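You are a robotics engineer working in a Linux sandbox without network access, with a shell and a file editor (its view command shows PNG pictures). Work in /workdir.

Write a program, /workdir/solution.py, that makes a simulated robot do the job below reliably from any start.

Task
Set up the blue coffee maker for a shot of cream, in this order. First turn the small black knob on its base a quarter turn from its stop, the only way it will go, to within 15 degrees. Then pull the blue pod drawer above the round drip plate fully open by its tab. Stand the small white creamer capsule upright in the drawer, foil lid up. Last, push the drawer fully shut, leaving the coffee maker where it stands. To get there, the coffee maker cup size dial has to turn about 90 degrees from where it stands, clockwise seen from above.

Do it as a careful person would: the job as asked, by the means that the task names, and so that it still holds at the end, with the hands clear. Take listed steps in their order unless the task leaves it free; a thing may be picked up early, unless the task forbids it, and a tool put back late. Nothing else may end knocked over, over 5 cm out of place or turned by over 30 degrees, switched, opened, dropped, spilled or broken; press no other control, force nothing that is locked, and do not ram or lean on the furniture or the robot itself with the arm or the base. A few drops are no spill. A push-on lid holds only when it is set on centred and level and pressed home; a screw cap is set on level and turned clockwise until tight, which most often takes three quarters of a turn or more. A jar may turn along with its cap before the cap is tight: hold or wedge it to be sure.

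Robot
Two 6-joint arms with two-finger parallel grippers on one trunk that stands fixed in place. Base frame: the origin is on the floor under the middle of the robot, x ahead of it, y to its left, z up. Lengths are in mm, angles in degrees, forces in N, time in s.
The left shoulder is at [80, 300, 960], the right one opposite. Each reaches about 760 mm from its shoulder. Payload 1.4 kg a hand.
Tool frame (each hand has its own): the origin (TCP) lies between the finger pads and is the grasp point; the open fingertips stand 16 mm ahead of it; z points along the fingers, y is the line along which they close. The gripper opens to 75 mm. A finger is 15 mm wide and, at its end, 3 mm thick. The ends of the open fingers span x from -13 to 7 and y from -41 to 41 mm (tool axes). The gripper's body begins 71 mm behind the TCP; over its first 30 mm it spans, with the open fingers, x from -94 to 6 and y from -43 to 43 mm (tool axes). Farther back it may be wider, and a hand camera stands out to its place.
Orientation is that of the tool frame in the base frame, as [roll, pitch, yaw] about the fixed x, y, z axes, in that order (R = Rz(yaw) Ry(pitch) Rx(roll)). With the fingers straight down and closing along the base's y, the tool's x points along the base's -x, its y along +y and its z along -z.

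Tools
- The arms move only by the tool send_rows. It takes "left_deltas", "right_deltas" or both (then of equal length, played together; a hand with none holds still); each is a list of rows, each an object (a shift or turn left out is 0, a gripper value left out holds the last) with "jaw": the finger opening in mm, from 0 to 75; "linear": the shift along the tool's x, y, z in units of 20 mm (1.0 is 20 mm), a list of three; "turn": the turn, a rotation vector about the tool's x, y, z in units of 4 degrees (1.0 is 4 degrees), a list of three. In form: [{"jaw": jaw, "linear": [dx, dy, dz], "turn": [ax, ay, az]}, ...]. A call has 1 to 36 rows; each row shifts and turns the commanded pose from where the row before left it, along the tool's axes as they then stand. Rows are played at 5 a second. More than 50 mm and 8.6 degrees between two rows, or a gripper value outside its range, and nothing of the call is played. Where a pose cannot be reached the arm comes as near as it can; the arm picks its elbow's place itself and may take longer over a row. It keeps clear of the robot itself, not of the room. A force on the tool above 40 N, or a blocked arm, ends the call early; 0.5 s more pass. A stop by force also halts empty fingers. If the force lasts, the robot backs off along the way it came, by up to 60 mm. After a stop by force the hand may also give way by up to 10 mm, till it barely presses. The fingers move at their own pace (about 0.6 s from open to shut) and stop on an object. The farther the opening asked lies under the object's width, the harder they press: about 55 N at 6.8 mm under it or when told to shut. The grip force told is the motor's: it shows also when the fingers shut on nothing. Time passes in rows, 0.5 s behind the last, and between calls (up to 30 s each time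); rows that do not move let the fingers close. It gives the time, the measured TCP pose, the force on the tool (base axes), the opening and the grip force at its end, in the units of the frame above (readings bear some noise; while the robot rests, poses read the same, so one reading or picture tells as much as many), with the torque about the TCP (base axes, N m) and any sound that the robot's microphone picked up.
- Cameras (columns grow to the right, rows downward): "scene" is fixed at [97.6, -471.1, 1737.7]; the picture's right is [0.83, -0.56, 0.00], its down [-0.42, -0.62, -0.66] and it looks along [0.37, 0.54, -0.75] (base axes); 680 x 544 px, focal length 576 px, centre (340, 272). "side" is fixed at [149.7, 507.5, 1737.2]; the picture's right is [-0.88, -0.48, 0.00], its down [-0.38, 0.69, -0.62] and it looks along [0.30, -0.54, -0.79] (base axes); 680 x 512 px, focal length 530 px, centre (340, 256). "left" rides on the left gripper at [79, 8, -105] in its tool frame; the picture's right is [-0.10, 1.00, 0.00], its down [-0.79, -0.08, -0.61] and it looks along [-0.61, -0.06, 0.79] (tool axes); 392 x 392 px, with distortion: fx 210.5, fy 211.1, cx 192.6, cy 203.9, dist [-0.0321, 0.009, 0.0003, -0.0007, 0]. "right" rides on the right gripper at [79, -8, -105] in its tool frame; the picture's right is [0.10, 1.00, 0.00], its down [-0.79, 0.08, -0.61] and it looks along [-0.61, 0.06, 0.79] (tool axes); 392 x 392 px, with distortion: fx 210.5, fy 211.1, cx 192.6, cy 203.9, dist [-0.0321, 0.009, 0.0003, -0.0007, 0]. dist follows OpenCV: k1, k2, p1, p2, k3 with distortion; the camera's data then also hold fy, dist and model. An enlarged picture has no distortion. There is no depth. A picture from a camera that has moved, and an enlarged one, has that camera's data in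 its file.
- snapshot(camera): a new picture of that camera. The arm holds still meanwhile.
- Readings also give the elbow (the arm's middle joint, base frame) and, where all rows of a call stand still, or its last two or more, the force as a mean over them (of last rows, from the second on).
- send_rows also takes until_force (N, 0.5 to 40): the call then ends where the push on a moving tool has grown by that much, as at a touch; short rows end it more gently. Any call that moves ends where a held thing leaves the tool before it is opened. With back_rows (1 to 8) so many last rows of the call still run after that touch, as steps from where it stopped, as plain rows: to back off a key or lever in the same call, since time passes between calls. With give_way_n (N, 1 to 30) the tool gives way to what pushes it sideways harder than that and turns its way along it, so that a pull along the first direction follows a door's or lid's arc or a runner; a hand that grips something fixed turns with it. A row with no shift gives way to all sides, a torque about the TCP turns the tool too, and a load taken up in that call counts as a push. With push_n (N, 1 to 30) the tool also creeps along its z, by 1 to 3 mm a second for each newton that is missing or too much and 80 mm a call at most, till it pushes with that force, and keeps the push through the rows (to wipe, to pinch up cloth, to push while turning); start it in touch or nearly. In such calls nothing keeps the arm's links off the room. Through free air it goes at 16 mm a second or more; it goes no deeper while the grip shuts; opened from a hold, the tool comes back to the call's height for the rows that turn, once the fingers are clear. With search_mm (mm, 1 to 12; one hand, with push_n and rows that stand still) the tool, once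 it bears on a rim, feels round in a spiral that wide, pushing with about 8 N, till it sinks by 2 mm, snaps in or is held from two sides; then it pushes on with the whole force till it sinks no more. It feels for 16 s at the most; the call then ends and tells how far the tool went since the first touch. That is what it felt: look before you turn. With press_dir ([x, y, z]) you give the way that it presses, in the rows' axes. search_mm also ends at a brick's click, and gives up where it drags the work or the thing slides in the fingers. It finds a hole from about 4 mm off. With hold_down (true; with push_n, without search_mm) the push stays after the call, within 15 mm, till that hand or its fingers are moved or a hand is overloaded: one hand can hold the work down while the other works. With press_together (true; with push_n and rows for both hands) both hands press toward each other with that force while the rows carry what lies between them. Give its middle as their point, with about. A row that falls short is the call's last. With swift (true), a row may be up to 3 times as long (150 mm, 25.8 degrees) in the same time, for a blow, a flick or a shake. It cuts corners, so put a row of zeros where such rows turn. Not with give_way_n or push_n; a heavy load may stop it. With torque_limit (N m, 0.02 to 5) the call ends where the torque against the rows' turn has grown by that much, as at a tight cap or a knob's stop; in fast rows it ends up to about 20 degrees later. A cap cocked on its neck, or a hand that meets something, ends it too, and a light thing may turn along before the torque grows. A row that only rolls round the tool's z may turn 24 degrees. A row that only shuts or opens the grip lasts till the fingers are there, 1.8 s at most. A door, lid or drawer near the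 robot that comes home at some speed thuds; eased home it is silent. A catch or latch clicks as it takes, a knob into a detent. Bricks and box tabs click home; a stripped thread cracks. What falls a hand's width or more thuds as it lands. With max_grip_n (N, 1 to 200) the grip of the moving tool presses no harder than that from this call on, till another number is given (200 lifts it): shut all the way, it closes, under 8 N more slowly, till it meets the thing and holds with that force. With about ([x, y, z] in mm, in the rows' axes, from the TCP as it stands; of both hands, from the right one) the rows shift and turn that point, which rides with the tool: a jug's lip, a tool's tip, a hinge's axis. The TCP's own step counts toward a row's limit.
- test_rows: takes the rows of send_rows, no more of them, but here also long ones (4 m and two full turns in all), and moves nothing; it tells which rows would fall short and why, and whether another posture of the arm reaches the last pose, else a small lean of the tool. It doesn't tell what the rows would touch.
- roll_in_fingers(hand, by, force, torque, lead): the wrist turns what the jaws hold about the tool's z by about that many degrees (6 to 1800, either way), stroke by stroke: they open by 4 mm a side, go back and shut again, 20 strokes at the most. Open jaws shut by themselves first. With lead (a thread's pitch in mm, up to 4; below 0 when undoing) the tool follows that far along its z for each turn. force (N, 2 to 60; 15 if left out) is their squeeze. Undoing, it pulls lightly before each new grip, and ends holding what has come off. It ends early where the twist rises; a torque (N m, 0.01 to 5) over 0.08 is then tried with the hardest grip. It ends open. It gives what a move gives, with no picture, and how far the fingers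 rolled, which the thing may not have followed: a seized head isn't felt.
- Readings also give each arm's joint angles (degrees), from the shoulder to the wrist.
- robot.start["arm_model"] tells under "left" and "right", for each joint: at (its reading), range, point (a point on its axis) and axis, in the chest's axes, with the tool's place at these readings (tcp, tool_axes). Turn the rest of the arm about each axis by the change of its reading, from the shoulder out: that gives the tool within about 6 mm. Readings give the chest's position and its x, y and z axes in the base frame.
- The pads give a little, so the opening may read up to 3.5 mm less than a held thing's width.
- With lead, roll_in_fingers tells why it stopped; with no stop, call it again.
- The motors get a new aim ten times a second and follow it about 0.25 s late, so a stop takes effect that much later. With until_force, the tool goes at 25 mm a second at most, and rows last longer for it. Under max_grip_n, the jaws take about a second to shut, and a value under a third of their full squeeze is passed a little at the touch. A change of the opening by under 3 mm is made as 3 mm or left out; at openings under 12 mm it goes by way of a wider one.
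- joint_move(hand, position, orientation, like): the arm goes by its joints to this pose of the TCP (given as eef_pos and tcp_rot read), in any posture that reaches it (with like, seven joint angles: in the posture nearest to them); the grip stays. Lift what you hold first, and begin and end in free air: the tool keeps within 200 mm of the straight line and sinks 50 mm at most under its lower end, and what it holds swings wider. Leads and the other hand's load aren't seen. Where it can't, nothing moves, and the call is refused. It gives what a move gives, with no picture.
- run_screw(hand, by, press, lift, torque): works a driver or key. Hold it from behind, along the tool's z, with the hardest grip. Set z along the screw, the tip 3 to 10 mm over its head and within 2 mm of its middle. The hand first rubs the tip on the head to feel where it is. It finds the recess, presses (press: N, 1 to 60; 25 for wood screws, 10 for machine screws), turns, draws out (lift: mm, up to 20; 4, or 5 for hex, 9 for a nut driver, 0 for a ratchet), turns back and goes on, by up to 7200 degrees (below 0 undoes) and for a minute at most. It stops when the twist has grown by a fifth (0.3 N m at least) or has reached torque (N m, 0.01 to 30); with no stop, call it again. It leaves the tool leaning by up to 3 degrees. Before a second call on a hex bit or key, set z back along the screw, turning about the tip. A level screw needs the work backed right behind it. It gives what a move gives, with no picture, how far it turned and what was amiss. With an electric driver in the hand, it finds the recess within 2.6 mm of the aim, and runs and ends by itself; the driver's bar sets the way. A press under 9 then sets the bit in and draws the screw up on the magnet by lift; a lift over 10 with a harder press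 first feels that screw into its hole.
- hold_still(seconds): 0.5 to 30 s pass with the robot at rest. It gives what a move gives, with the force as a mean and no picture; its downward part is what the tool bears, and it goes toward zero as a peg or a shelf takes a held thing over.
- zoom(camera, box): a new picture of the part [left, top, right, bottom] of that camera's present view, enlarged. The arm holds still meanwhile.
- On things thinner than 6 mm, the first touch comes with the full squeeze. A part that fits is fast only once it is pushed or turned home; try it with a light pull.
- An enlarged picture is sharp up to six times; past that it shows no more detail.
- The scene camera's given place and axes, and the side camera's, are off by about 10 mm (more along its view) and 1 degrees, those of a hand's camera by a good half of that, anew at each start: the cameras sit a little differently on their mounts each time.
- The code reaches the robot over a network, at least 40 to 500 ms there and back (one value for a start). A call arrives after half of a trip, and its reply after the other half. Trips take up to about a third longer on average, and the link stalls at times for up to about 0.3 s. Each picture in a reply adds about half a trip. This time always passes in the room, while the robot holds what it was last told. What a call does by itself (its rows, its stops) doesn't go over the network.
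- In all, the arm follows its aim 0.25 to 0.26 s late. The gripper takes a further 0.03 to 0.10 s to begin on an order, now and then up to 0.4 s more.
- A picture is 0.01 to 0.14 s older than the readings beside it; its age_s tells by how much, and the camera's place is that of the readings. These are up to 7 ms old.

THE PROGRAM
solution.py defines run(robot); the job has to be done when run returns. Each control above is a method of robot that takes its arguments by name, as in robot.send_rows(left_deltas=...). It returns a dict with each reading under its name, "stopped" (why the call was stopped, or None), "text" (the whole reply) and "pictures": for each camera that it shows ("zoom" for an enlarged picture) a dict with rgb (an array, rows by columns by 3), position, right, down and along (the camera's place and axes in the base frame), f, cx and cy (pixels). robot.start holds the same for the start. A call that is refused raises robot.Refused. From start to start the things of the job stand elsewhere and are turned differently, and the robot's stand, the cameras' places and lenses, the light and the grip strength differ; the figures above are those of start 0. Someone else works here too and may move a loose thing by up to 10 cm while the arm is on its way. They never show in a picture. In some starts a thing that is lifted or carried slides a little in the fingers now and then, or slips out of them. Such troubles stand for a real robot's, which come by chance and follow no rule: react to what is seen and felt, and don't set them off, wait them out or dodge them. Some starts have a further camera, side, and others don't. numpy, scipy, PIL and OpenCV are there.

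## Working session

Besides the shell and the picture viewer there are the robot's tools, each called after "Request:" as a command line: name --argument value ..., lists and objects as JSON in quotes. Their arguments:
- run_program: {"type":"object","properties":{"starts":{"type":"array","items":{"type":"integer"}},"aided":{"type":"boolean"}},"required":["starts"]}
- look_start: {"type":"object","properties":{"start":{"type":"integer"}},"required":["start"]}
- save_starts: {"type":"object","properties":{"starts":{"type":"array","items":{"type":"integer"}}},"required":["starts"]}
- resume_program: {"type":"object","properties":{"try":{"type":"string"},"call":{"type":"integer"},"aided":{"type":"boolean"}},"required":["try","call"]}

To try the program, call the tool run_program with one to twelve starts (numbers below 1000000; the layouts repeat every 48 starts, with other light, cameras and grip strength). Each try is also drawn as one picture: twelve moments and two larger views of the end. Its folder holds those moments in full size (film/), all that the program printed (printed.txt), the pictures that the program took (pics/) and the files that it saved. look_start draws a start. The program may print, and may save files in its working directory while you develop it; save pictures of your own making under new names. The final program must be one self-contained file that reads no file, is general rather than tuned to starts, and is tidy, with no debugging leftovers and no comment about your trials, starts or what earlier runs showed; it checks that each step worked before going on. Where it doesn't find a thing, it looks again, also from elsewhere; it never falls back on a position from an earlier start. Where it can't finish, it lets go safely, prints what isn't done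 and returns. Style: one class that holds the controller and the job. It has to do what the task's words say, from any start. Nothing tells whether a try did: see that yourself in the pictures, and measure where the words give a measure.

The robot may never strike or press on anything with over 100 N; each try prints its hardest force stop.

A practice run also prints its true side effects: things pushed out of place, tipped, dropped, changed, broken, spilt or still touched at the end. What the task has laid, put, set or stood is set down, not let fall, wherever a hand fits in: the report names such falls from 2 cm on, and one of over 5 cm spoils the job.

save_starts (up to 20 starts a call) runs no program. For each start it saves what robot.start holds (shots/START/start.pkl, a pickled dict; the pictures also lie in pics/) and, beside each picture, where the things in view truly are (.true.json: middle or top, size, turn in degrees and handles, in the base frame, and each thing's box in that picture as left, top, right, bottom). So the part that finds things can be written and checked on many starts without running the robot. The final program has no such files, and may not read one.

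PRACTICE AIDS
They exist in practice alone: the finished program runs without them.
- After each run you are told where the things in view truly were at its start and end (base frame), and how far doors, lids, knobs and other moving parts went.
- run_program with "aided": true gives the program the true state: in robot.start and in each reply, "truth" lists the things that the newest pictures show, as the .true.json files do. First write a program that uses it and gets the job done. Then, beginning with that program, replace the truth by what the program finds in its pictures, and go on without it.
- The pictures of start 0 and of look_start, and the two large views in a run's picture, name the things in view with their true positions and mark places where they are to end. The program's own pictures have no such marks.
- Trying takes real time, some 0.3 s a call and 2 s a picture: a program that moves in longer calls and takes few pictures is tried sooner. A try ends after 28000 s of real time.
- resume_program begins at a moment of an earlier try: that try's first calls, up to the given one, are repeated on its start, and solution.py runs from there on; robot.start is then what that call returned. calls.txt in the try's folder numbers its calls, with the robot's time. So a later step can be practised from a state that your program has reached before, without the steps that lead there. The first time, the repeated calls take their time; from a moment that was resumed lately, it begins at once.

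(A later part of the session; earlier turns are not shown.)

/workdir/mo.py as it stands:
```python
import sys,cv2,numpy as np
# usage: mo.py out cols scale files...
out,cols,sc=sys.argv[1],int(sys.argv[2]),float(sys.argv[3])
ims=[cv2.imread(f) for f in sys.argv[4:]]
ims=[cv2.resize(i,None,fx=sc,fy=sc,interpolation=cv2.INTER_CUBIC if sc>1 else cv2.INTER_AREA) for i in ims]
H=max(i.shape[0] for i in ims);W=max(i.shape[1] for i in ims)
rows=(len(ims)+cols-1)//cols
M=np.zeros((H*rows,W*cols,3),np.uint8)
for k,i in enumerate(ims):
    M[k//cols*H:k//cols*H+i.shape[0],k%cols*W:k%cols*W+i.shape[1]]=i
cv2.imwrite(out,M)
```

View /workdir/pics/z.png

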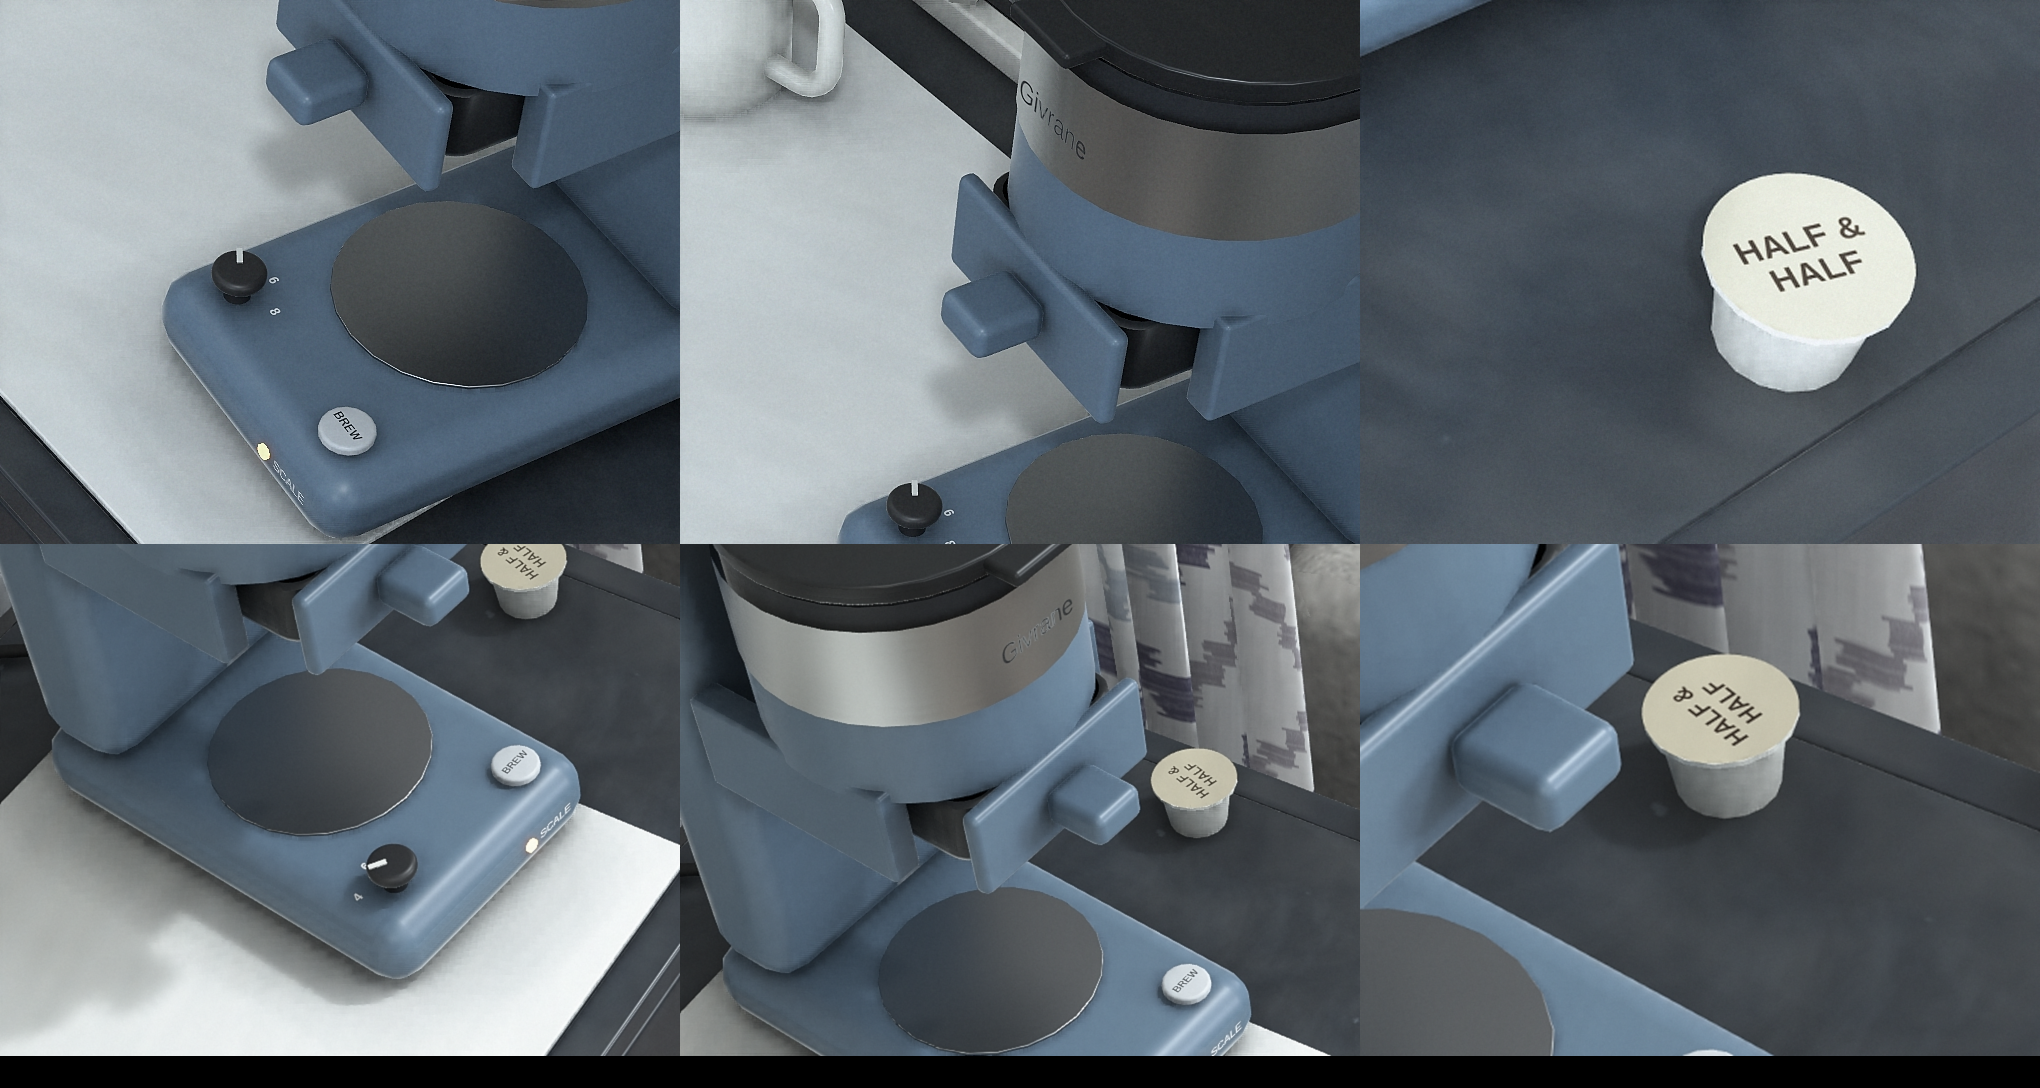

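```bash
cd /workdir; cat > kin.py <<'E'
import numpy as np, pickle
from scipy.spatial.transform import Rotation as Rot
def rot(v): return Rot.from_rotvec(v).as_matrix()
def Rz(d): return rot([0,0,np.radians(d)])
def Ry(d): return rot([0,np.radians(d),0])
def Rx(d): return rot([np.radians(d),0,0])
def tool(yaw,pitch,roll=0):
    """pitch = lean from vertical, toward heading yaw"""
    return Rz(yaw)@Ry(-pitch)@np.diag([-1.,1,-1])@Rz(roll)
class Arm:
    def __init__(s,start,h):
        m=start['arm_model'][h]; k=[0,1,3,4,5,6]
        s.at=np.array(m['at'])[k]; s.rng=np.array(m['range'])[k]
        c=np.array(start['chest position'])
        s.pt=np.array(m['point'])[k]+c; s.ax=np.array(m['axis'])[k]; s.ax/=np.linalg.norm(s.ax,axis=1)[:,None]
        s.tcp=np.array(m['tcp'])+c; s.R0=np.array(m['tool_axes']).T
    def fk(s,q):
        R=np.eye(3);t=np.zeros(3);P=[];A=[]
        for i in range(6):
            p=R@s.pt[i]+t;a=R@s.ax[i];P.append(p);A.append(a)
            D=rot(a*np.radians(q[i]-s.at[i]))
            R=D@R;t=D@(t-p)+p
        return R@s.tcp+t,R@s.R0,np.array(P),np.array(A)
    def ik(s,p,R,q=None):
        q=s.at.copy() if q is None else np.array(q,float)
        for it in range(60):
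            x,Q,P,A=s.fk(q)
            e=np.r_[p-x,200*Rot.from_matrix(R@Q.T).as_rotvec()]
            if np.linalg.norm(e)<0.05: break
            J=np.vstack([np.cross(A,x-P).T,200*A.T])
            d=np.degrees(np.linalg.solve(J.T@J+25*np.eye(6),J.T@e))
            d*=min(1,20/np.abs(d).max())
            q=np.clip(q+d,s.rng[:,0],s.rng[:,1])
        return q,np.linalg.norm(e),min((q-s.rng[:,0]).min(),(s.rng[:,1]-q).min())
if __name__=='__main__':
    st=pickle.load(open('shots/0/start.pkl','rb'))
    np.set_printoptions(precision=0,suppress=True)
    L,Rr=Arm(st,'left'),Arm(st,'right')
    def table(arm,p,rolls=(0,)):
        print('p',p)
        for roll in rolls:
          for pitch in (0,15,30,45,60,75,90):
            row=''
            for yaw in range(-120,121,15):
                q,e,m=arm.ik(np.array(p,float),tool(yaw,pitch,roll))
                row+='%4d'%m if e<1 else '   .'
            print(roll,'%3d'%pitch,row)
    print('     ',''.join('%4d'%y for y in range(-120,121,15)))
    print('dial left')
    for p in ([569,149,1002],[669,49,1002],[619,-1,1002]): table(L,p)
    print('tab left')
    for p in ([465,125,1122],[658,14,1122]): table(L,p)
    print('pod right')
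    for p in ([500,120,1130],[600,120,1130],[720,-97,965]): table(Rr,p)
E
python3 kin.py
```

```text
      -120-105 -90 -75 -60 -45 -30 -15   0  15  30  45  60  75  90 105 120
dial left
p [569, 149, 1002]
0   0    .   .   .   .   .   .   .   .   .   .   .   .   .   .   .   .   .
0  15    .   .   .   .   .   .   .   .   .   .   .   .   .   .   .   .   .
0  30    .   .   .   .   .   .  17  19  16   .   .   .   .   .   .   .   .
0  45    .   .   .   7  33  46  53  54  52  44  29   .   .   .   .   .   .
0  60    .   .   .  33  43  57  72  76  69  54  40  27   .   .   .   .   .
0  75    .   .   .  19  33  50  60  59  61  47  30  17   .   .   .   .   .
0  90    .   .   .  11  28  35  33  33  34  36  25   8   .   .   .   .   .
p [669, 49, 1002]
0   0    .   .   .   .   .   .   .   .   .   .   .   .   .   .   .   .   .
0  15    .   .   .   .   .   .   .   .   .   .   .   .   .   .   .   .   .
0  30    .   .   .   .   .   .   .   .   .   .   .   .   .   .   .   .   .
0  45    .   .   .   .   .   .   .   .   .   .   .   .   .   .   .   .   .
0  60    .   .   .   .   .  31  43  43  31   .   .   .   .   .   .   .   .
0  75    .   .   .   .  42  60  72  72  60  43   .   .   .   .   .   .   .
0  90    .   .   .  22  39  50  47  47  50  39  22   .   .   .   .   .   .
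p [619, -1, 1002]
0   0    .   .   .   .   .   .   .   .   .   .   .   .   .   .   .   .   .
0  15    .   .   .   .   .   .   .   .   .   .   .   .   .   .   .   .   .
0  30    .   .   .   .   .   .   .   .   .   .   .   .   .   .   .   .   .
0  45    .   .   .   .   .   .   .   .   .   .   .   .   .   .   .   .   .
0  60    .   .   .   .  40  54  58  56  44   .   .   .   .   .   .   .   .
0  75    .   .   .  32  49  67  73  71  53  36   .   .   .   .   .   .   .
0  90    .   .  11  28  46  45  44  44  47  32  15   .   .   .   .   .   .
tab left
p [465, 125, 1122]
0   0    .   .   .   .   .   .   .   .   .   .   .   .   .   .   .   .   .
0  15    .   .   .   .   .   .   .   .   .   .   .   .   .   .   .   .   .
0  30    .   .   .   .   .   .   .   .   .   .   .   .   .   .   .   .   .
0  45    .   .   .   .  17  27  31  31  26  16   .   .   .   .   .   .   .
0  60    .   .   .  25  44  54  58  58  53  42  21   .   .   .   .   .   .
0  75    .   .   3  22  38  57  62  62  54  36  21   .   .   .   .   .   .
0  90    .   .   .  15  33  48  45  45  49  31  13   .   .   .   .   .   .
p [658, 14, 1122]
0   0    .   .   .   .   .   .   .   .   .   .   .   .   .   .   .   .   .
0  15    .   .   .   .   .   .   .   .   .   .   .   .   .   .   .   .   .
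0  30    .   .   .   .   .   .   .   .   .   .   .   .   .   .   .   .   .
0  45    .   .   .   .   .   .   .   .   .   .   .   .   .   .   .   .   .
0  60    .   .   .   .   .   .   .   .   .   .   .   .   .   .   .   .   .
0  75    .   .   .   .   .  29  40  38   .   .   .   .   .   .   .   .   .
0  90    .   .   .   .  43  62  69  67  54  36   .   .   .   .   .   .   .
pod right
p [500, 120, 1130]
0   0    .   .   .   .   .   .   .   .   .   .   .   .   .   .   .   .   .
0  15    .   .   .   .   .   .   .   .   .   .   .   .   .   .   .   .   .
0  30    .   .   .   .   .   .   .   .   .   .   .   .   .   .   .   .   .
0  45    .   .   .   .   .   .   .   .   .   .   .   .   .   .   .   .   .
0  60    .   .   .   .   .   .   .   .   .   .   .   .   .   .   .   .   .
0  75    .   .   .   .   .   .   .   .  26  52  63  66  62  49   .   .   .
0  90    .   .   .   .   .   .   .  14  31  49  67  67  65  46  27  11   .
p [600, 120, 1130]
0   0    .   .   .   .   .   .   .   .   .   .   .   .   .   .   .   .   .
0  15    .   .   .   .   .   .   .   .   .   .   .   .   .   .   .   .   .
0  30    .   .   .   .   .   .   .   .   .   .   .   .   .   .   .   .   .
0  45    .   .   .   .   .   .   .   .   .   .   .   .   .   .   .   .   .
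0  60    .   .   .   .   .   .   .   .   .   .   .   .   .   .   .   .   .
0  75    .   .   .   .   .   .   .   .   .   .   .   .   .   .   .   .   .
0  90    .   .   .   .   .   .   .   .  20  48  56  57  49  23   .   .   .
p [720, -97, 965]
0   0    .   .   .   .   .   .   .   .   .   .   .   .   .   .   .   .   .
0  15    .   .   .   .   .   .   .   .   .   .   .   .   .   .   .   .   .
0  30    .   .   .   .   .   .   .   .   .   .   .   .   .   .   .   .   .
0  45    .   .   .   .   .   .   .   .   .   .   .   .   .   .   .   .   .
0  60    .   .   .   .   .   .   .   .   .  27  17   .   .   .   .   .   .
0  75    .   .   .   .   .   .   .  45  59  64  61  51  11   .   .   .   .
0  90    .   .   .   .   .   .  29  46  48  46  47  51  33   .   .   .   .
```

```bash
cd /workdir; cat > base.py <<'E'
import numpy as np, pickle, cv2
from scipy.spatial.transform import Rotation as Rot
np.set_printoptions(precision=1,suppress=True,linewidth=160)
def rot(v): return Rot.from_rotvec(v).as_matrix()
def Rz(d): return rot([0,0,np.radians(d)])
def Ry(d): return rot([0,np.radians(d),0])
def Rx(d): return rot([np.radians(d),0,0])
def rv(R): return np.degrees(Rot.from_matrix(R).as_rotvec())
def tool(yaw,pitch,roll=0): return Rz(yaw)@Ry(-pitch)@np.diag([-1.,1,-1])@Rz(roll)
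def proj(c,p):
    d=np.array(p,float)-c['position']; z=d@c['along']
    return c['cx']+c['f']*(d@c['right'])/z, c['cy']+c['f']*(d@c['down'])/z
class B:
    def __init__(s,robot):
        s.robot=robot; s.r=robot.start; s.log=[]
        s.cmd={h:s.pose(h) for h in ('left','right')}
        s.T={t['name']:t for t in robot.start.get('truth',[])}
    def pose(s,h): return np.array(s.r[h+'_eef_pos']),Rot.from_euler('xyz',s.r[h+'_tcp_rot'],degrees=True).as_matrix()
    def go(s,h,p,R,jaw=None,step=25,tail=1,**kw):
        p0,R0=s.cmd[h]; p=np.array(p,float); w=Rot.from_matrix(R0.T@R).as_rotvec()
        n=int(max(1,np.ceil(np.linalg.norm(p-p0)/step),np.ceil(np.degrees(np.linalg.norm(w))/6)))
        rows=[]
        for i in range(n):
            Ri=R0@rot(w*i/n)
            rows.append({'linear':list(Ri.T@(p-p0)/n/20),'turn':list(np.degrees(w)/n/4)})
        rows+=[{'linear':[0,0,0]}]*tail
        if jaw is not None: rows[0]['jaw']=jaw
        s.r=s.robot.send_rows(**{h+'_deltas':rows},**kw); s.cmd[h]=(p,R)
        q,Q=s.pose(h)
        print(h,'cmd',p,'err',q-p,rv(Q@R.T),'F',s.r[h+'_wrist_force'],'w',s.r[h+'_width'],s.r[h+'_joint angles'],s.r['stopped'],'t',s.r['t'])
        return s.r
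    def snap(s,cam,tag=''):
        r=s.robot.snapshot(camera=cam); s.log.append((tag,cam,r)); return r['pictures'][cam]
    def zoom(s,cam,box,tag=''):
        r=s.robot.zoom(camera=cam,box=[int(b) for b in box]); s.log.append((tag,cam,r)); return r['pictures']['zoom']
    def zat(s,cam,p,h,tag=''):
        u,v=proj(s.robot.start['pictures'][cam],p); return s.zoom(cam,[u-h,v-h,u+h,v+h],tag)
    def save(s): pickle.dump(s.log,open('log.pkl','wb'))
E
cat base.py > solution.py; cat >> solution.py <<'E'
def run(robot):
    b=B(robot)
    d=np.array(b.T['coffee maker cup size dial']['centre'])
    M=lambda f,l,z: np.r_[d[:2],0]+Rz(-7)@np.array([-(f-77),l-36,z])
    b.go('left',[330,280,960],tool(0,25))
    b.go('left',[400,200,1080],tool(-15,55))
    for k in range(2):
        b.go('left',M(200,30,1050),tool(-15,55))
        b.go('left',[400,200,1080],tool(-15,55))
    for p,y,pt in ((M(200,30,1050),-15,55),(M(160,60,1080),-25,45),(M(130,45,1035),-15,55),(M(120,80,1035),-50,55),(M(200,0,1122),-7,60),(M(160,0,1122),-7,75),(M(150,0,1122),-7,90)):
        b.go('left',p,tool(y,pt))
        b.snap('left'); b.zoom('left',[0,0,392,392])
        b.zat('scene',p-50*tool(y,pt)[:,2],75); b.zat('side',p-50*tool(y,pt)[:,2],75)
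    b.save()
E
```

```text
(no output)
```

Request:
run_program --starts '[5]' --aided true

```text
start 5: the program ran to its end; ended at 43 s after 41 calls; force stops 0; side effects: none; picture: runs/004_start5/film.png
truly, at the start (base frame, mm): coffee maker cup size dial middle [619.0, 99.0, 997.0], turned to 0.0 degrees (shut 0.0, open 120.0); coffee maker pod drawer middle [660.0, 58.0, 1119.0], slid to 0.0 (shut 0.0, open 95.0); plain creamer cup middle [691.0, -54.0, 962.0], turned 5.0 degrees; sideboard drawer middle [631.0, 255.0, 804.0], slid to 0.0 (shut 0.0, open 254.0); silicone bar mat middle [675.0, 275.0, 951.0], turned 0.0 degrees; mug middle [639.0, 500.0, 1002.0], turned 0.0 degrees; coffee maker brew button middle [609.0, 26.0, 989.0], slid to -0.0 (shut 0.0, open 3.0); mug middle [745.0, 382.0, 1001.0], turned -75.0 degrees; coffee maker middle [691.0, 54.0, 1088.0], turned -97.0 degrees
truly, at the end (base frame, mm): coffee maker cup size dial middle [619.0, 99.0, 997.0], turned to 0.0 degrees (shut 0.0, open 120.0); coffee maker pod drawer middle [660.0, 58.0, 1119.0], slid to 0.0 (shut 0.0, open 95.0); plain creamer cup middle [691.0, -54.0, 962.0], turned 5.0 degrees; inside of the coffee maker pod drawer top [680.0, 56.0, 1111.0], turned -97.0 degrees; coffee maker brew button middle [609.0, 26.0, 989.0], slid to -0.0 (shut 0.0, open 3.0); coffee maker water lid middle [683.0, 55.0, 1229.0], turned to -0.0 degrees (shut 0.0, open 100.0); coffee maker middle [691.0, 54.0, 1088.0], turned -97.0 degrees; silicone bar mat middle [675.0, 275.0, 951.0], turned 0.0 degrees; coffee maker cord middle [850.0, 39.0, 957.0]; lattice panel middle [853.0, 270.0, 1115.0], turned -90.0 degrees; sideboard drawer middle [631.0, 255.0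, 804.0], slid to 0.0 (shut 0.0, open 254.0); coffee maker plug middle [914.0, 60.0, 1000.0], turned -90.0 degrees; mug middle [745.0, 382.0, 1001.0], turned -75.0 degrees
truly, parts that move: coffee maker cup size dial turns from 0 (shut) to 120 (open) degrees: 0 at the start, 0 to 0 on the way, 0 at the end; coffee maker pod drawer slides from 0 (shut) to 95 (open) mm: 0 at the start, 0 to 0 on the way, 0 at the end; sideboard drawer slides from 0 (shut) to 254 (open) mm: 0 at the start, 0 to 0 on the way, 0 at the end; coffee maker brew button slides from 0 (shut) to 3 (open) mm: -0 at the start, -0 to -0 on the way, -0 at the end; coffee maker water lid turns from 0 (shut) to 100 (open) degrees: -0 at the start, -0 to -0 on the way, -0 at the end
left cmd [330. 280. 960.] err [ 0.5  0.2 -0.8] [-0.2  0.4 -0.2] F [2.0, 0.2, 2.0] w 74.9 [4.5, -13.1, 0.0, 121.7, 46.9, 91.6, 4.0] None t 2.0
left cmd [ 400.  200. 1080.] err [-0.9  2.1 -4.6] [0.1 1.2 0.6] F [0.3, 1.0, -0.2] w 74.9 [16.7, -18.5, 0.0, 112.5, 32.2, 91.6, 1.4] None t 4.4
left cmd [ 496.2  108.  1050. ] err [-4.   2.8 -0.9] [ 0.3  0.3 -0.2] F [-6.1, 4.2, -3.4] w 74.9 [26.3, 6.8, 0.0, 96.3, 22.8, 99.2, 6.4] None t 6.7
left cmd [ 400.  200. 1080.] err [ 3.2 -1.4  3.6] [-0.1 -0.6  0.4] F [2.3, -1.5, 1.4] w 74.9 [17.4, -18.4, 0.0, 111.8, 31.0, 92.3, 1.5] None t 8.9
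left cmd [ 496.2  108.  1050. ] err [-2.6  2.7 -1.4] [ 0.3  0.4 -0.2] F [-3.3, 3.7, -2.3] w 74.9 [26.2, 7.1, 0.0, 96.0, 22.8, 99.1, 6.3] None t 11.2
left cmd [ 400.  200. 1080.] err [ 2.8 -1.1  3. ] [-0.1 -0.6  0.4] F [3.0, -1.9, 1.9] w 74.9 [17.3, -18.6, 0.0, 112.1, 30.9, 92.3, 1.5] None t 13.5
left cmd [ 496.2  108.  1050. ] err [-2.2  2.6 -0.1] [ 0.3  0.3 -0.2] F [-3.8, 3.0, -2.2] w 74.9 [26.2, 7.2, 0.0, 95.8, 23.0, 99.1, 6.3] None t 15.8
left cmd [ 539.5  132.9 1080. ] err [-2.6 -0.3  4. ] [-0.2 -0.5  0.2] F [0.7, -1.1, 0.9] w 74.9 [18.2, 24.0, 0.0, 60.6, 50.1, 85.3, -4.6] None t 19.7
left cmd [ 567.5  114.4 1035. ] err [-0.2  1.9 -5.1] [ 0.2  0.8 -0.2] F [4.2, -1.6, 1.1] w 74.9 [21.1, 22.0, 0.0, 81.4, 22.5, 94.8, 3.5] None t 23.6
left cmd [ 581.7  147.9 1035. ] err [-1.1 -0.8  3.7] [ 0.1 -0.4  0.3] F [-7.3, -0.2, -3.2] w 74.9 [8.7, 29.0, 0.0, 68.2, 35.3, 57.5, -26.7] None t 28.2
left cmd [ 492.5   78.3 1122. ] err [ 2.8  0.  -8.1] [ 0.4  0.6 -0.6] F [0.9, 0.8, -2.5] w 74.9 [33.2, 10.9, 0.0, 79.6, 32.8, 112.1, 13.5] None t 33.1
left cmd [ 532.2   73.4 1122. ] err [-0.9 -3.2 -5.2] [ 0.2  1.  -0.4] F [1.6, -1.9, 0.9] w 74.9 [33.0, 9.7, 0.0, 92.4, 5.6, 114.5, 7.5] None t 37.0
left cmd [ 542.2   72.2 1122. ] err [ 0.9 -1.6 -1.1] [-0.2  0.2 -0.3] F [1.8, -0.7, 1.9] w 74.9 [33.2, 8.7, 0.0, 107.7, -26.2, 115.9, 0.4] None t 41.0
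```

```bash
cd /workdir; p=runs/004_start5/pics; ls $p/*.png | tr '\n' ' '; python3 mo.py pics/a.png 4 1.25 $(ls $p/*_left.png | tail -7); python3 - <<'E'
import pickle,cv2,numpy as np
L=pickle.load(open('/workdir/runs/004_start5/log.pkl','rb'))
ims=[r['pictures']['zoom']['rgb'] for t,c,r in L if c=='scene']
cv2.imwrite('/workdir/pics/b.png',np.vstack([np.hstack([ims[0],ims[2],ims[3]]),np.hstack([ims[4],ims[5],ims[6]])])[...,::-1])
print([ (t['name'],t) for t in L[-4][2]['truth'] if 'inside' in t['name'] or 'lid' in t['name']])
E
```

```text
runs/004_start5/pics/000_left.png runs/004_start5/pics/000_right.png runs/004_start5/pics/000_scene.png runs/004_start5/pics/000_side.png runs/004_start5/pics/010_left.png runs/004_start5/pics/011_zoom.png runs/004_start5/pics/012_zoom.png runs/004_start5/pics/013_zoom.png runs/004_start5/pics/016_left.png runs/004_start5/pics/017_zoom.png runs/004_start5/pics/018_zoom.png runs/004_start5/pics/019_zoom.png runs/004_start5/pics/021_left.png runs/004_start5/pics/022_zoom.png runs/004_start5/pics/023_zoom.png runs/004_start5/pics/025_zoom.png runs/004_start5/pics/027_left.png runs/004_start5/pics/028_zoom.png runs/004_start5/pics/029_zoom.png runs/004_start5/pics/030_zoom.png runs/004_start5/pics/033_left.png runs/004_start5/pics/034_zoom.png runs/004_start5/pics/035_zoom.png runs/004_start5/pics/036_zoom.png runs/004_start5/pics/039_left.png runs/004_start5/pics/040_zoom.png runs/004_start5/pics/041_zoom.png runs/004_start5/pics/042_zoom.png runs/004_start5/pics/044_left.png runs/004_start5/pics/045_zoom.png runs/004_start5/pics/046_zoom.png runs/004_start5/pics/048_zoom.png [('inside of the coffee maker pod drawer', {'name': 'inside of the coffee maker pod drawer', 'top': [680.0, 56.0, 1111.0], 'size': [76.0, 90.0], 'yaw': -97.0}),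 ('coffee maker water lid', {'name': 'coffee maker water lid', 'centre': [683.0, 55.0, 1229.0], 'handles': [[618.0, 63.0, 1229.0]], 'moves': 'turns', 'axis': [0.12, 0.99, 0.0], 'pivot': [747.0, 47.0, 1227.0], 'now': -0.0, 'shut_open': [0.0, 100.0]})]
```

View /workdir/pics/a.png

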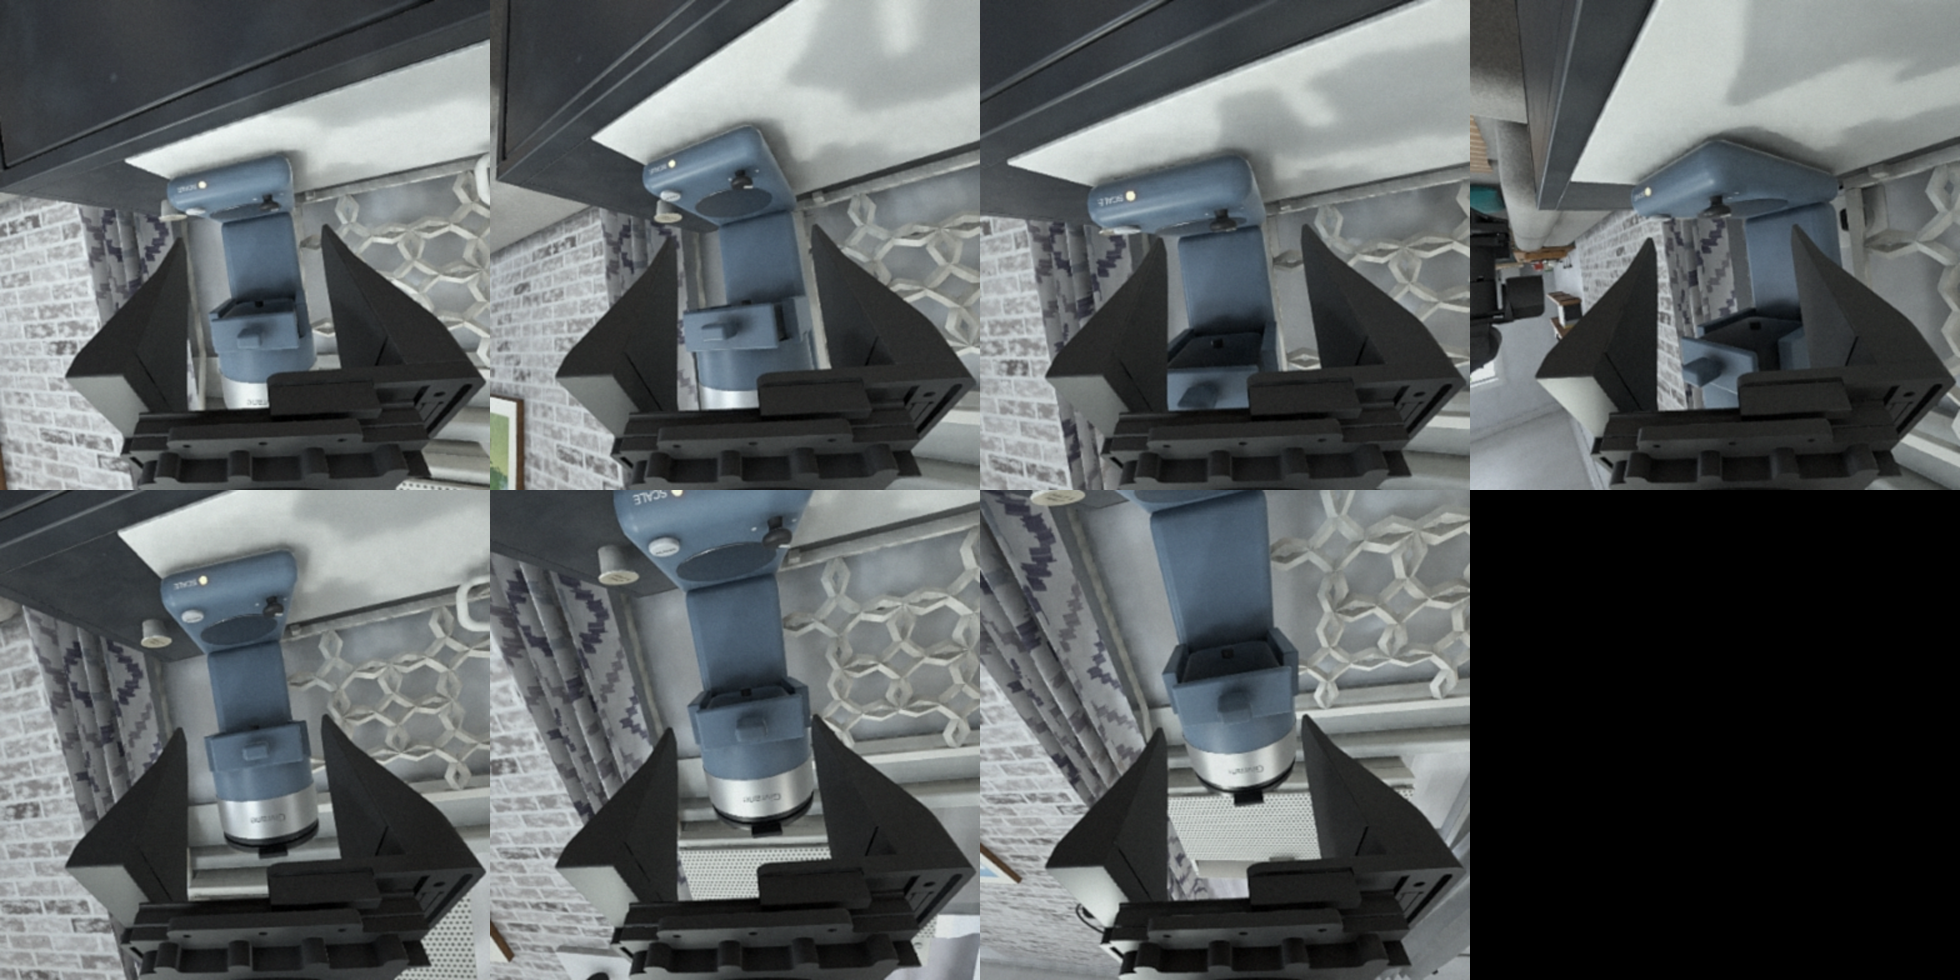

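View /workdir/pics/b.png

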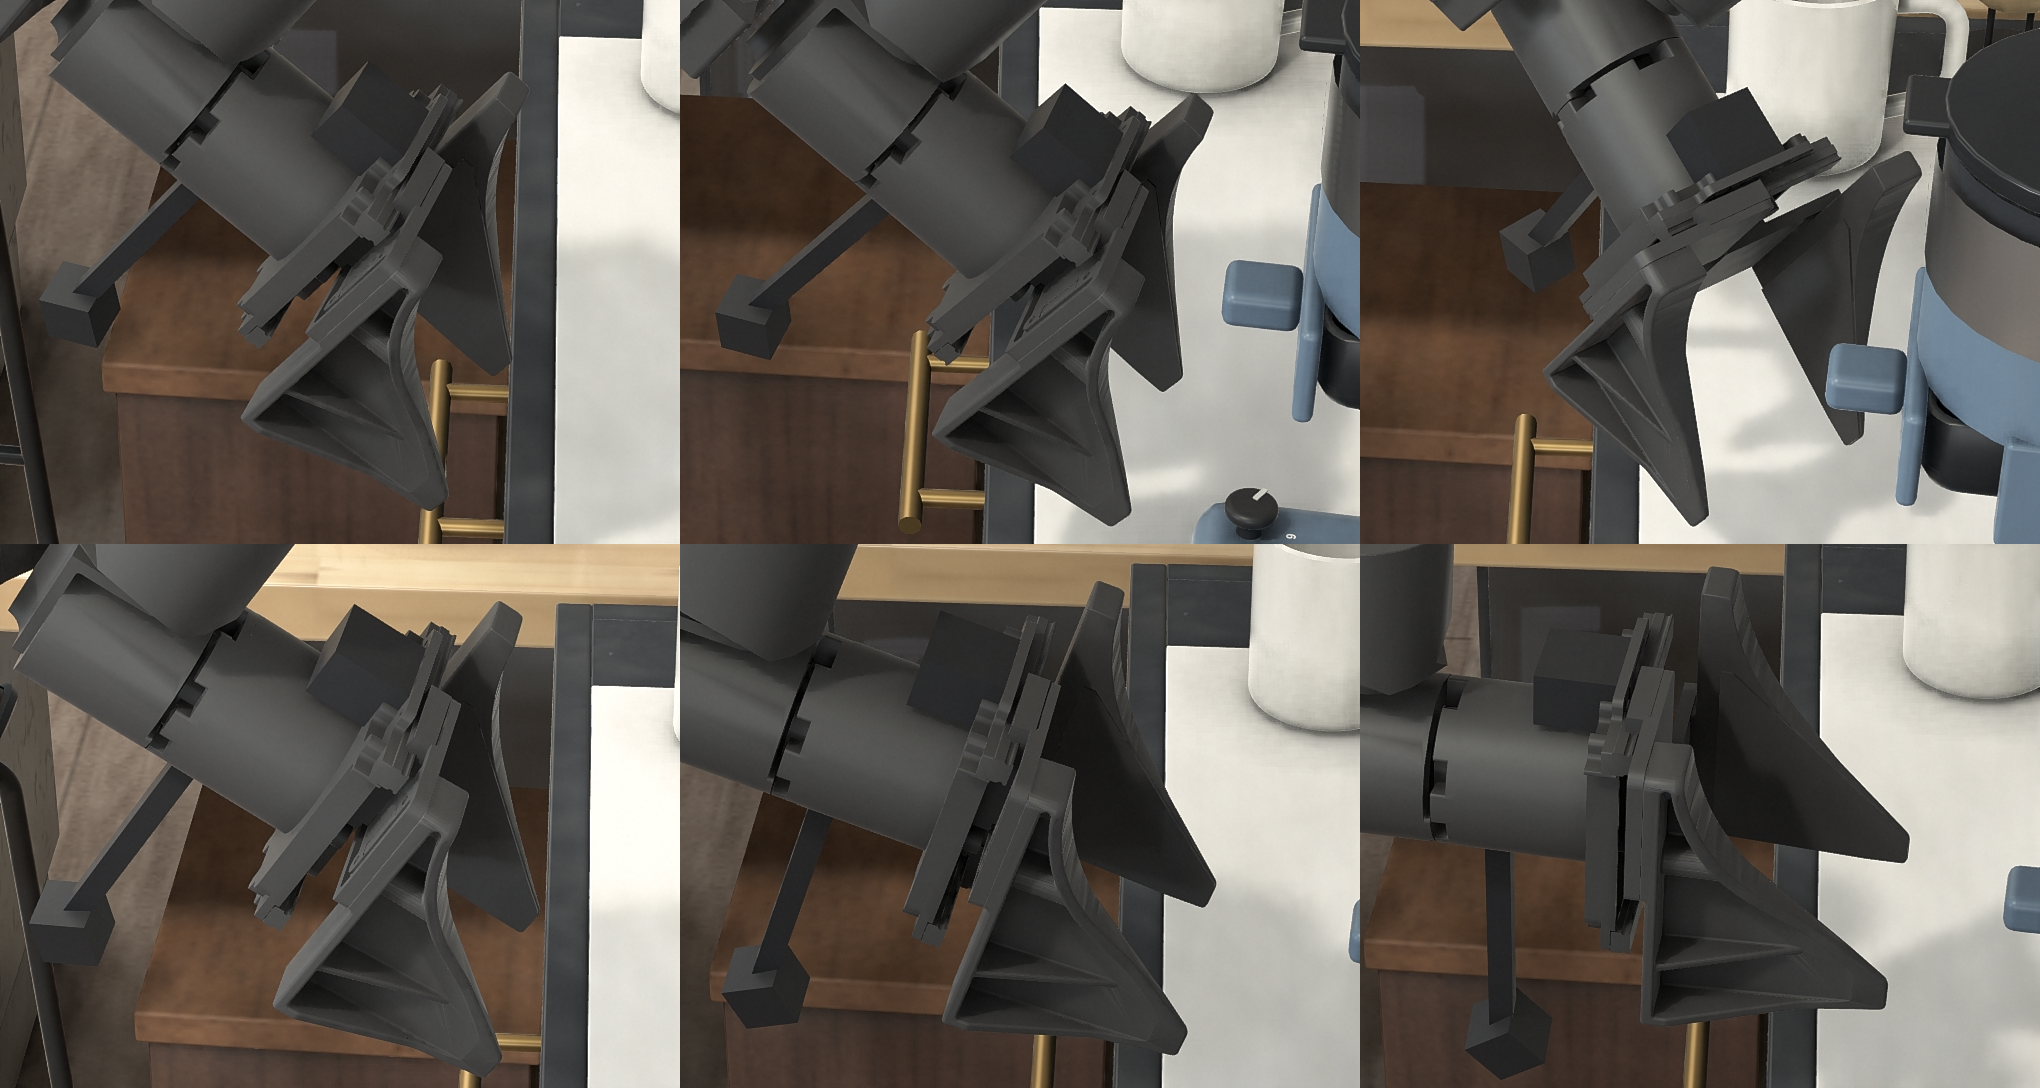

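```bash
cd /workdir; cat base.py > solution.py; cat >> solution.py <<'E'
def run(robot):
    b=B(robot)
    d=np.array(b.T['coffee maker cup size dial']['centre'])
    M=lambda f,l,z: np.r_[d[:2],0]+Rz(-7)@np.array([-(f-77),l-36,z])
    for cam in ('scene','side'):
        if cam not in robot.start['pictures']: continue
        c=robot.start['pictures'][cam]
        P=np.array([proj(c,M(f,l,z)) for f in(-100,100) for l in (-62,62) for z in (953,1230)])
        b.zoom(cam,[*P.min(0),*P.max(0)],'whole')
        P=np.array([proj(c,M(f,l,z)) for f in(0,100) for l in (-62,62) for z in (953,1140)])
        b.zoom(cam,[*P.min(0),*P.max(0)],'front')
        b.zat(cam,b.T['plain creamer cup']['centre'],45,'cup')
        b.zat(cam,d,45,'dial')
    b.save()
E
```

```text
(no output)
```

Request:
run_program --starts '[0,1,4,26,39]' --aided true

```text
start 0: the program ran to its end; ended at 1 s after 8 calls; force stops 0; side effects: none; picture: runs/005_start0/film.png
truly, at the start (base frame, mm): coffee maker cup size dial middle [569.0, 49.0, 997.0], turned to 0.0 degrees (shut 0.0, open 120.0); coffee maker pod drawer middle [610.0, 8.0, 1119.0], slid to 0.0 (shut 0.0, open 95.0); plain creamer cup middle [629.0, -141.0, 962.0], turned -18.0 degrees; sideboard drawer middle [581.0, 205.0, 804.0], slid to 0.0 (shut 0.0, open 254.0); mug middle [589.0, 450.0, 1002.0], turned 0.0 degrees; silicone bar mat middle [625.0, 225.0, 951.0], turned 0.0 degrees; coffee maker brew button middle [559.0, -24.0, 989.0], slid to -0.0 (shut 0.0, open 3.0); mug middle [695.0, 332.0, 1001.0], turned -75.0 degrees; coffee maker middle [641.0, 4.0, 1088.0], turned -97.0 degrees
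truly, at the end (base frame, mm): coffee maker cup size dial middle [569.0, 49.0, 997.0], turned to 0.0 degrees (shut 0.0, open 120.0); coffee maker pod drawer middle [610.0, 8.0, 1119.0], slid to 0.0 (shut 0.0, open 95.0); plain creamer cup middle [629.0, -141.0, 962.0], turned -18.0 degrees; sideboard drawer middle [581.0, 205.0, 804.0], slid to 0.0 (shut 0.0, open 254.0); mug middle [589.0, 450.0, 1002.0], turned 0.0 degrees; silicone bar mat middle [625.0, 225.0, 951.0], turned 0.0 degrees; coffee maker brew button middle [559.0, -24.0, 989.0], slid to -0.0 (shut 0.0, open 3.0); mug middle [695.0, 332.0, 1001.0], turned -75.0 degrees; coffee maker middle [641.0, 4.0, 1088.0], turned -97.0 degrees
truly, parts that move: coffee maker cup size dial turns from 0 (shut) to 120 (open) degrees: 0 at the start, 0 to 0 on the way, 0 at the end; coffee maker pod drawer slides from 0 (shut) to 95 (open) mm: 0 at the start, 0 to 0 on the way, 0 at the end; sideboard drawer slides from 0 (shut) to 254 (open) mm: 0 at the start, 0 to 0 on the way, 0 at the end; coffee maker brew button slides from 0 (shut) to 3 (open) mm: -0 at the start, -0 to -0 on the way, -0 at the end

start 1: the program ran to its end; ended at 1 s after 8 calls; force stops 0; side effects: none; picture: runs/005_start1/film.png
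truly, at the start (base frame, mm): coffee maker cup size dial middle [619.0, 99.0, 997.0], turned to 0.0 degrees (shut 0.0, open 120.0); coffee maker pod drawer middle [660.0, 58.0, 1119.0], slid to 0.0 (shut 0.0, open 95.0); plain creamer cup middle [591.0, -104.0, 962.0], turned -30.0 degrees; sideboard drawer middle [631.0, 255.0, 804.0], slid to 0.0 (shut 0.0, open 254.0); silicone bar mat middle [675.0, 275.0, 951.0], turned 0.0 degrees; mug middle [639.0, 500.0, 1002.0], turned 0.0 degrees; coffee maker brew button middle [609.0, 26.0, 989.0], slid to -0.0 (shut 0.0, open 3.0); mug middle [745.0, 382.0, 1001.0], turned -75.0 degrees
truly, at the end (base frame, mm): coffee maker cup size dial middle [619.0, 99.0, 997.0], turned to 0.0 degrees (shut 0.0, open 120.0); coffee maker pod drawer middle [660.0, 58.0, 1119.0], slid to 0.0 (shut 0.0, open 95.0); plain creamer cup middle [591.0, -104.0, 962.0], turned -30.0 degrees; sideboard drawer middle [631.0, 255.0, 804.0], slid to 0.0 (shut 0.0, open 254.0); silicone bar mat middle [675.0, 275.0, 951.0], turned 0.0 degrees; mug middle [639.0, 500.0, 1002.0], turned 0.0 degrees; coffee maker brew button middle [609.0, 26.0, 989.0], slid to -0.0 (shut 0.0, open 3.0); mug middle [745.0, 382.0, 1001.0], turned -75.0 degrees
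truly, parts that move: coffee maker cup size dial turns from 0 (shut) to 120 (open) degrees: 0 at the start, 0 to 0 on the way, 0 at the end; coffee maker pod drawer slides from 0 (shut) to 95 (open) mm: 0 at the start, 0 to 0 on the way, 0 at the end; sideboard drawer slides from 0 (shut) to 254 (open) mm: 0 at the start, 0 to 0 on the way, 0 at the end; coffee maker brew button slides from 0 (shut) to 3 (open) mm: -0 at the start, -0 to -0 on the way, -0 at the end

start 4: the program ran to its end; ended at 3 s after 8 calls; force stops 0; side effects: none; picture: runs/005_start4/film.png
truly, at the start (base frame, mm): coffee maker cup size dial middle [569.0, 49.0, 997.0], turned to 0.0 degrees (shut 0.0, open 120.0); coffee maker pod drawer middle [610.0, 8.0, 1119.0], slid to 0.0 (shut 0.0, open 95.0); plain creamer cup middle [611.0, -158.0, 962.0], turned 10.0 degrees; sideboard drawer middle [581.0, 205.0, 804.0], slid to 0.0 (shut 0.0, open 254.0); mug middle [589.0, 450.0, 1002.0], turned 0.0 degrees; silicone bar mat middle [625.0, 225.0, 951.0], turned 0.0 degrees; coffee maker brew button middle [559.0, -24.0, 989.0], slid to -0.0 (shut 0.0, open 3.0); mug middle [695.0, 332.0, 1001.0], turned -75.0 degrees; coffee maker middle [641.0, 4.0, 1088.0], turned -97.0 degrees
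truly, at the end (base frame, mm): coffee maker cup size dial middle [569.0, 49.0, 997.0], turned to 0.0 degrees (shut 0.0, open 120.0); coffee maker pod drawer middle [610.0, 8.0, 1119.0], slid to 0.0 (shut 0.0, open 95.0); plain creamer cup middle [611.0, -158.0, 962.0], turned 10.0 degrees; sideboard drawer middle [581.0, 205.0, 804.0], slid to 0.0 (shut 0.0, open 254.0); mug middle [589.0, 450.0, 1002.0], turned 0.0 degrees; silicone bar mat middle [625.0, 225.0, 951.0], turned 0.0 degrees; coffee maker brew button middle [559.0, -24.0, 989.0], slid to -0.0 (shut 0.0, open 3.0); mug middle [695.0, 332.0, 1001.0], turned -75.0 degrees; coffee maker middle [641.0, 4.0, 1088.0], turned -97.0 degrees
truly, parts that move: coffee maker cup size dial turns from 0 (shut) to 120 (open) degrees: 0 at the start, 0 to 0 on the way, 0 at the end; coffee maker pod drawer slides from 0 (shut) to 95 (open) mm: 0 at the start, 0 to 0 on the way, 0 at the end; sideboard drawer slides from 0 (shut) to 254 (open) mm: 0 at the start, 0 to 0 on the way, 0 at the end; coffee maker brew button slides from 0 (shut) to 3 (open) mm: -0 at the start, -0 to -0 on the way, -0 at the end

start 26: the program ran to its end; ended at 6 s after 8 calls; force stops 0; side effects: none; picture: runs/005_start26/film.png
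truly, at the start (base frame, mm): coffee maker cup size dial middle [669.0, 99.0, 997.0], turned to 0.0 degrees (shut 0.0, open 120.0); coffee maker pod drawer middle [710.0, 58.0, 1119.0], slid to 0.0 (shut 0.0, open 95.0); plain creamer cup middle [598.0, -27.0, 962.0], turned -8.0 degrees; sideboard drawer middle [681.0, 255.0, 804.0], slid to 0.0 (shut 0.0, open 254.0); silicone bar mat middle [725.0, 275.0, 951.0], turned 0.0 degrees; mug middle [689.0, 500.0, 1002.0], turned 0.0 degrees; coffee maker brew button middle [659.0, 26.0, 989.0], slid to -0.0 (shut 0.0, open 3.0); mug middle [795.0, 382.0, 1001.0], turned -75.0 degrees
truly, at the end (base frame, mm): coffee maker cup size dial middle [669.0, 99.0, 997.0], turned to 0.0 degrees (shut 0.0, open 120.0); coffee maker pod drawer middle [710.0, 58.0, 1119.0], slid to 0.0 (shut 0.0, open 95.0); plain creamer cup middle [598.0, -27.0, 962.0], turned -8.0 degrees; sideboard drawer middle [681.0, 255.0, 804.0], slid to 0.0 (shut 0.0, open 254.0); silicone bar mat middle [725.0, 275.0, 951.0], turned 0.0 degrees; mug middle [689.0, 500.0, 1002.0], turned 0.0 degrees; coffee maker brew button middle [659.0, 26.0, 989.0], slid to -0.0 (shut 0.0, open 3.0); mug middle [795.0, 382.0, 1001.0], turned -75.0 degrees
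truly, parts that move: coffee maker cup size dial turns from 0 (shut) to 120 (open) degrees: 0 at the start, 0 to 0 on the way, 0 at the end; coffee maker pod drawer slides from 0 (shut) to 95 (open) mm: 0 at the start, 0 to 0 on the way, 0 at the end; sideboard drawer slides from 0 (shut) to 254 (open) mm: 0 at the start, 0 to 0 on the way, 0 at the end; coffee maker brew button slides from 0 (shut) to 3 (open) mm: -0 at the start, -0 to -0 on the way, -0 at the end

start 39: the program ran to its end; ended at 3 s after 8 calls; force stops 0; side effects: none; picture: runs/005_start39/film.png
truly, at the start (base frame, mm): coffee maker cup size dial middle [669.0, 99.0, 997.0], turned to 0.0 degrees (shut 0.0, open 120.0); coffee maker pod drawer middle [710.0, 58.0, 1119.0], slid to 0.0 (shut 0.0, open 95.0); plain creamer cup middle [635.0, -99.0, 962.0], turned 178.0 degrees; sideboard drawer middle [681.0, 255.0, 804.0], slid to 0.0 (shut 0.0, open 254.0); silicone bar mat middle [725.0, 275.0, 951.0], turned 0.0 degrees; mug middle [689.0, 500.0, 1002.0], turned 0.0 degrees; coffee maker brew button middle [659.0, 26.0, 989.0], slid to -0.0 (shut 0.0, open 3.0); mug middle [795.0, 382.0, 1001.0], turned -75.0 degrees
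truly, at the end (base frame, mm): coffee maker cup size dial middle [669.0, 99.0, 997.0], turned to 0.0 degrees (shut 0.0, open 120.0); coffee maker pod drawer middle [710.0, 58.0, 1119.0], slid to 0.0 (shut 0.0, open 95.0); plain creamer cup middle [635.0, -99.0, 962.0], turned 178.0 degrees; sideboard drawer middle [681.0, 255.0, 804.0], slid to 0.0 (shut 0.0, open 254.0); silicone bar mat middle [725.0, 275.0, 951.0], turned 0.0 degrees; mug middle [689.0, 500.0, 1002.0], turned 0.0 degrees; coffee maker brew button middle [659.0, 26.0, 989.0], slid to -0.0 (shut 0.0, open 3.0); mug middle [795.0, 382.0, 1001.0], turned -75.0 degrees
truly, parts that move: coffee maker cup size dial turns from 0 (shut) to 120 (open) degrees: 0 at the start, 0 to 0 on the way, 0 at the end; coffee maker pod drawer slides from 0 (shut) to 95 (open) mm: 0 at the start, 0 to 0 on the way, 0 at the end; sideboard drawer slides from 0 (shut) to 254 (open) mm: 0 at the start, 0 to 0 on the way, 0 at the end; coffee maker brew button slides from 0 (shut) to 3 (open) mm: -0 at the start, -0 to -0 on the way, -0 at the end
```

```bash
cd /workdir; python3 - <<'E'
import pickle,cv2,numpy as np
def bl(rgb):
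    f=cv2.GaussianBlur(rgb.astype(np.float32),(0,0),1)+12
    return np.log(f[...,2]/f[...,0])
ims=[]
for s in (0,1,4,26,39):
    L=pickle.load(open(f'runs/005_start{s}/log.pkl','rb'))
    ims+=[r['pictures']['zoom']['rgb'] for t,c,r in L if t=='whole'][:1]
L=pickle.load(open('runs/004_start5/log.pkl','rb'))
ims+=[r['pictures']['zoom']['rgb'] for t,c,r in L if c=='left' and 'zoom' in r['pictures']][2:3]
top=np.hstack([cv2.resize(i[:,max(0,i.shape[1]//2-220):i.shape[1]//2+220],(330,408)) for i in ims])
b=np.hstack([cv2.resize(bl(i)[:,max(0,i.shape[1]//2-220):i.shape[1]//2+220],(330,408)) for i in ims])
b=cv2.applyColorMap(np.clip((b+0.1)/0.8*255,0,255).astype(np.uint8),cv2.COLORMAP_JET)
cv2.imwrite('pics/a.png',np.vstack([top[...,::-1],b]))
E
```

```text
(no output)
```

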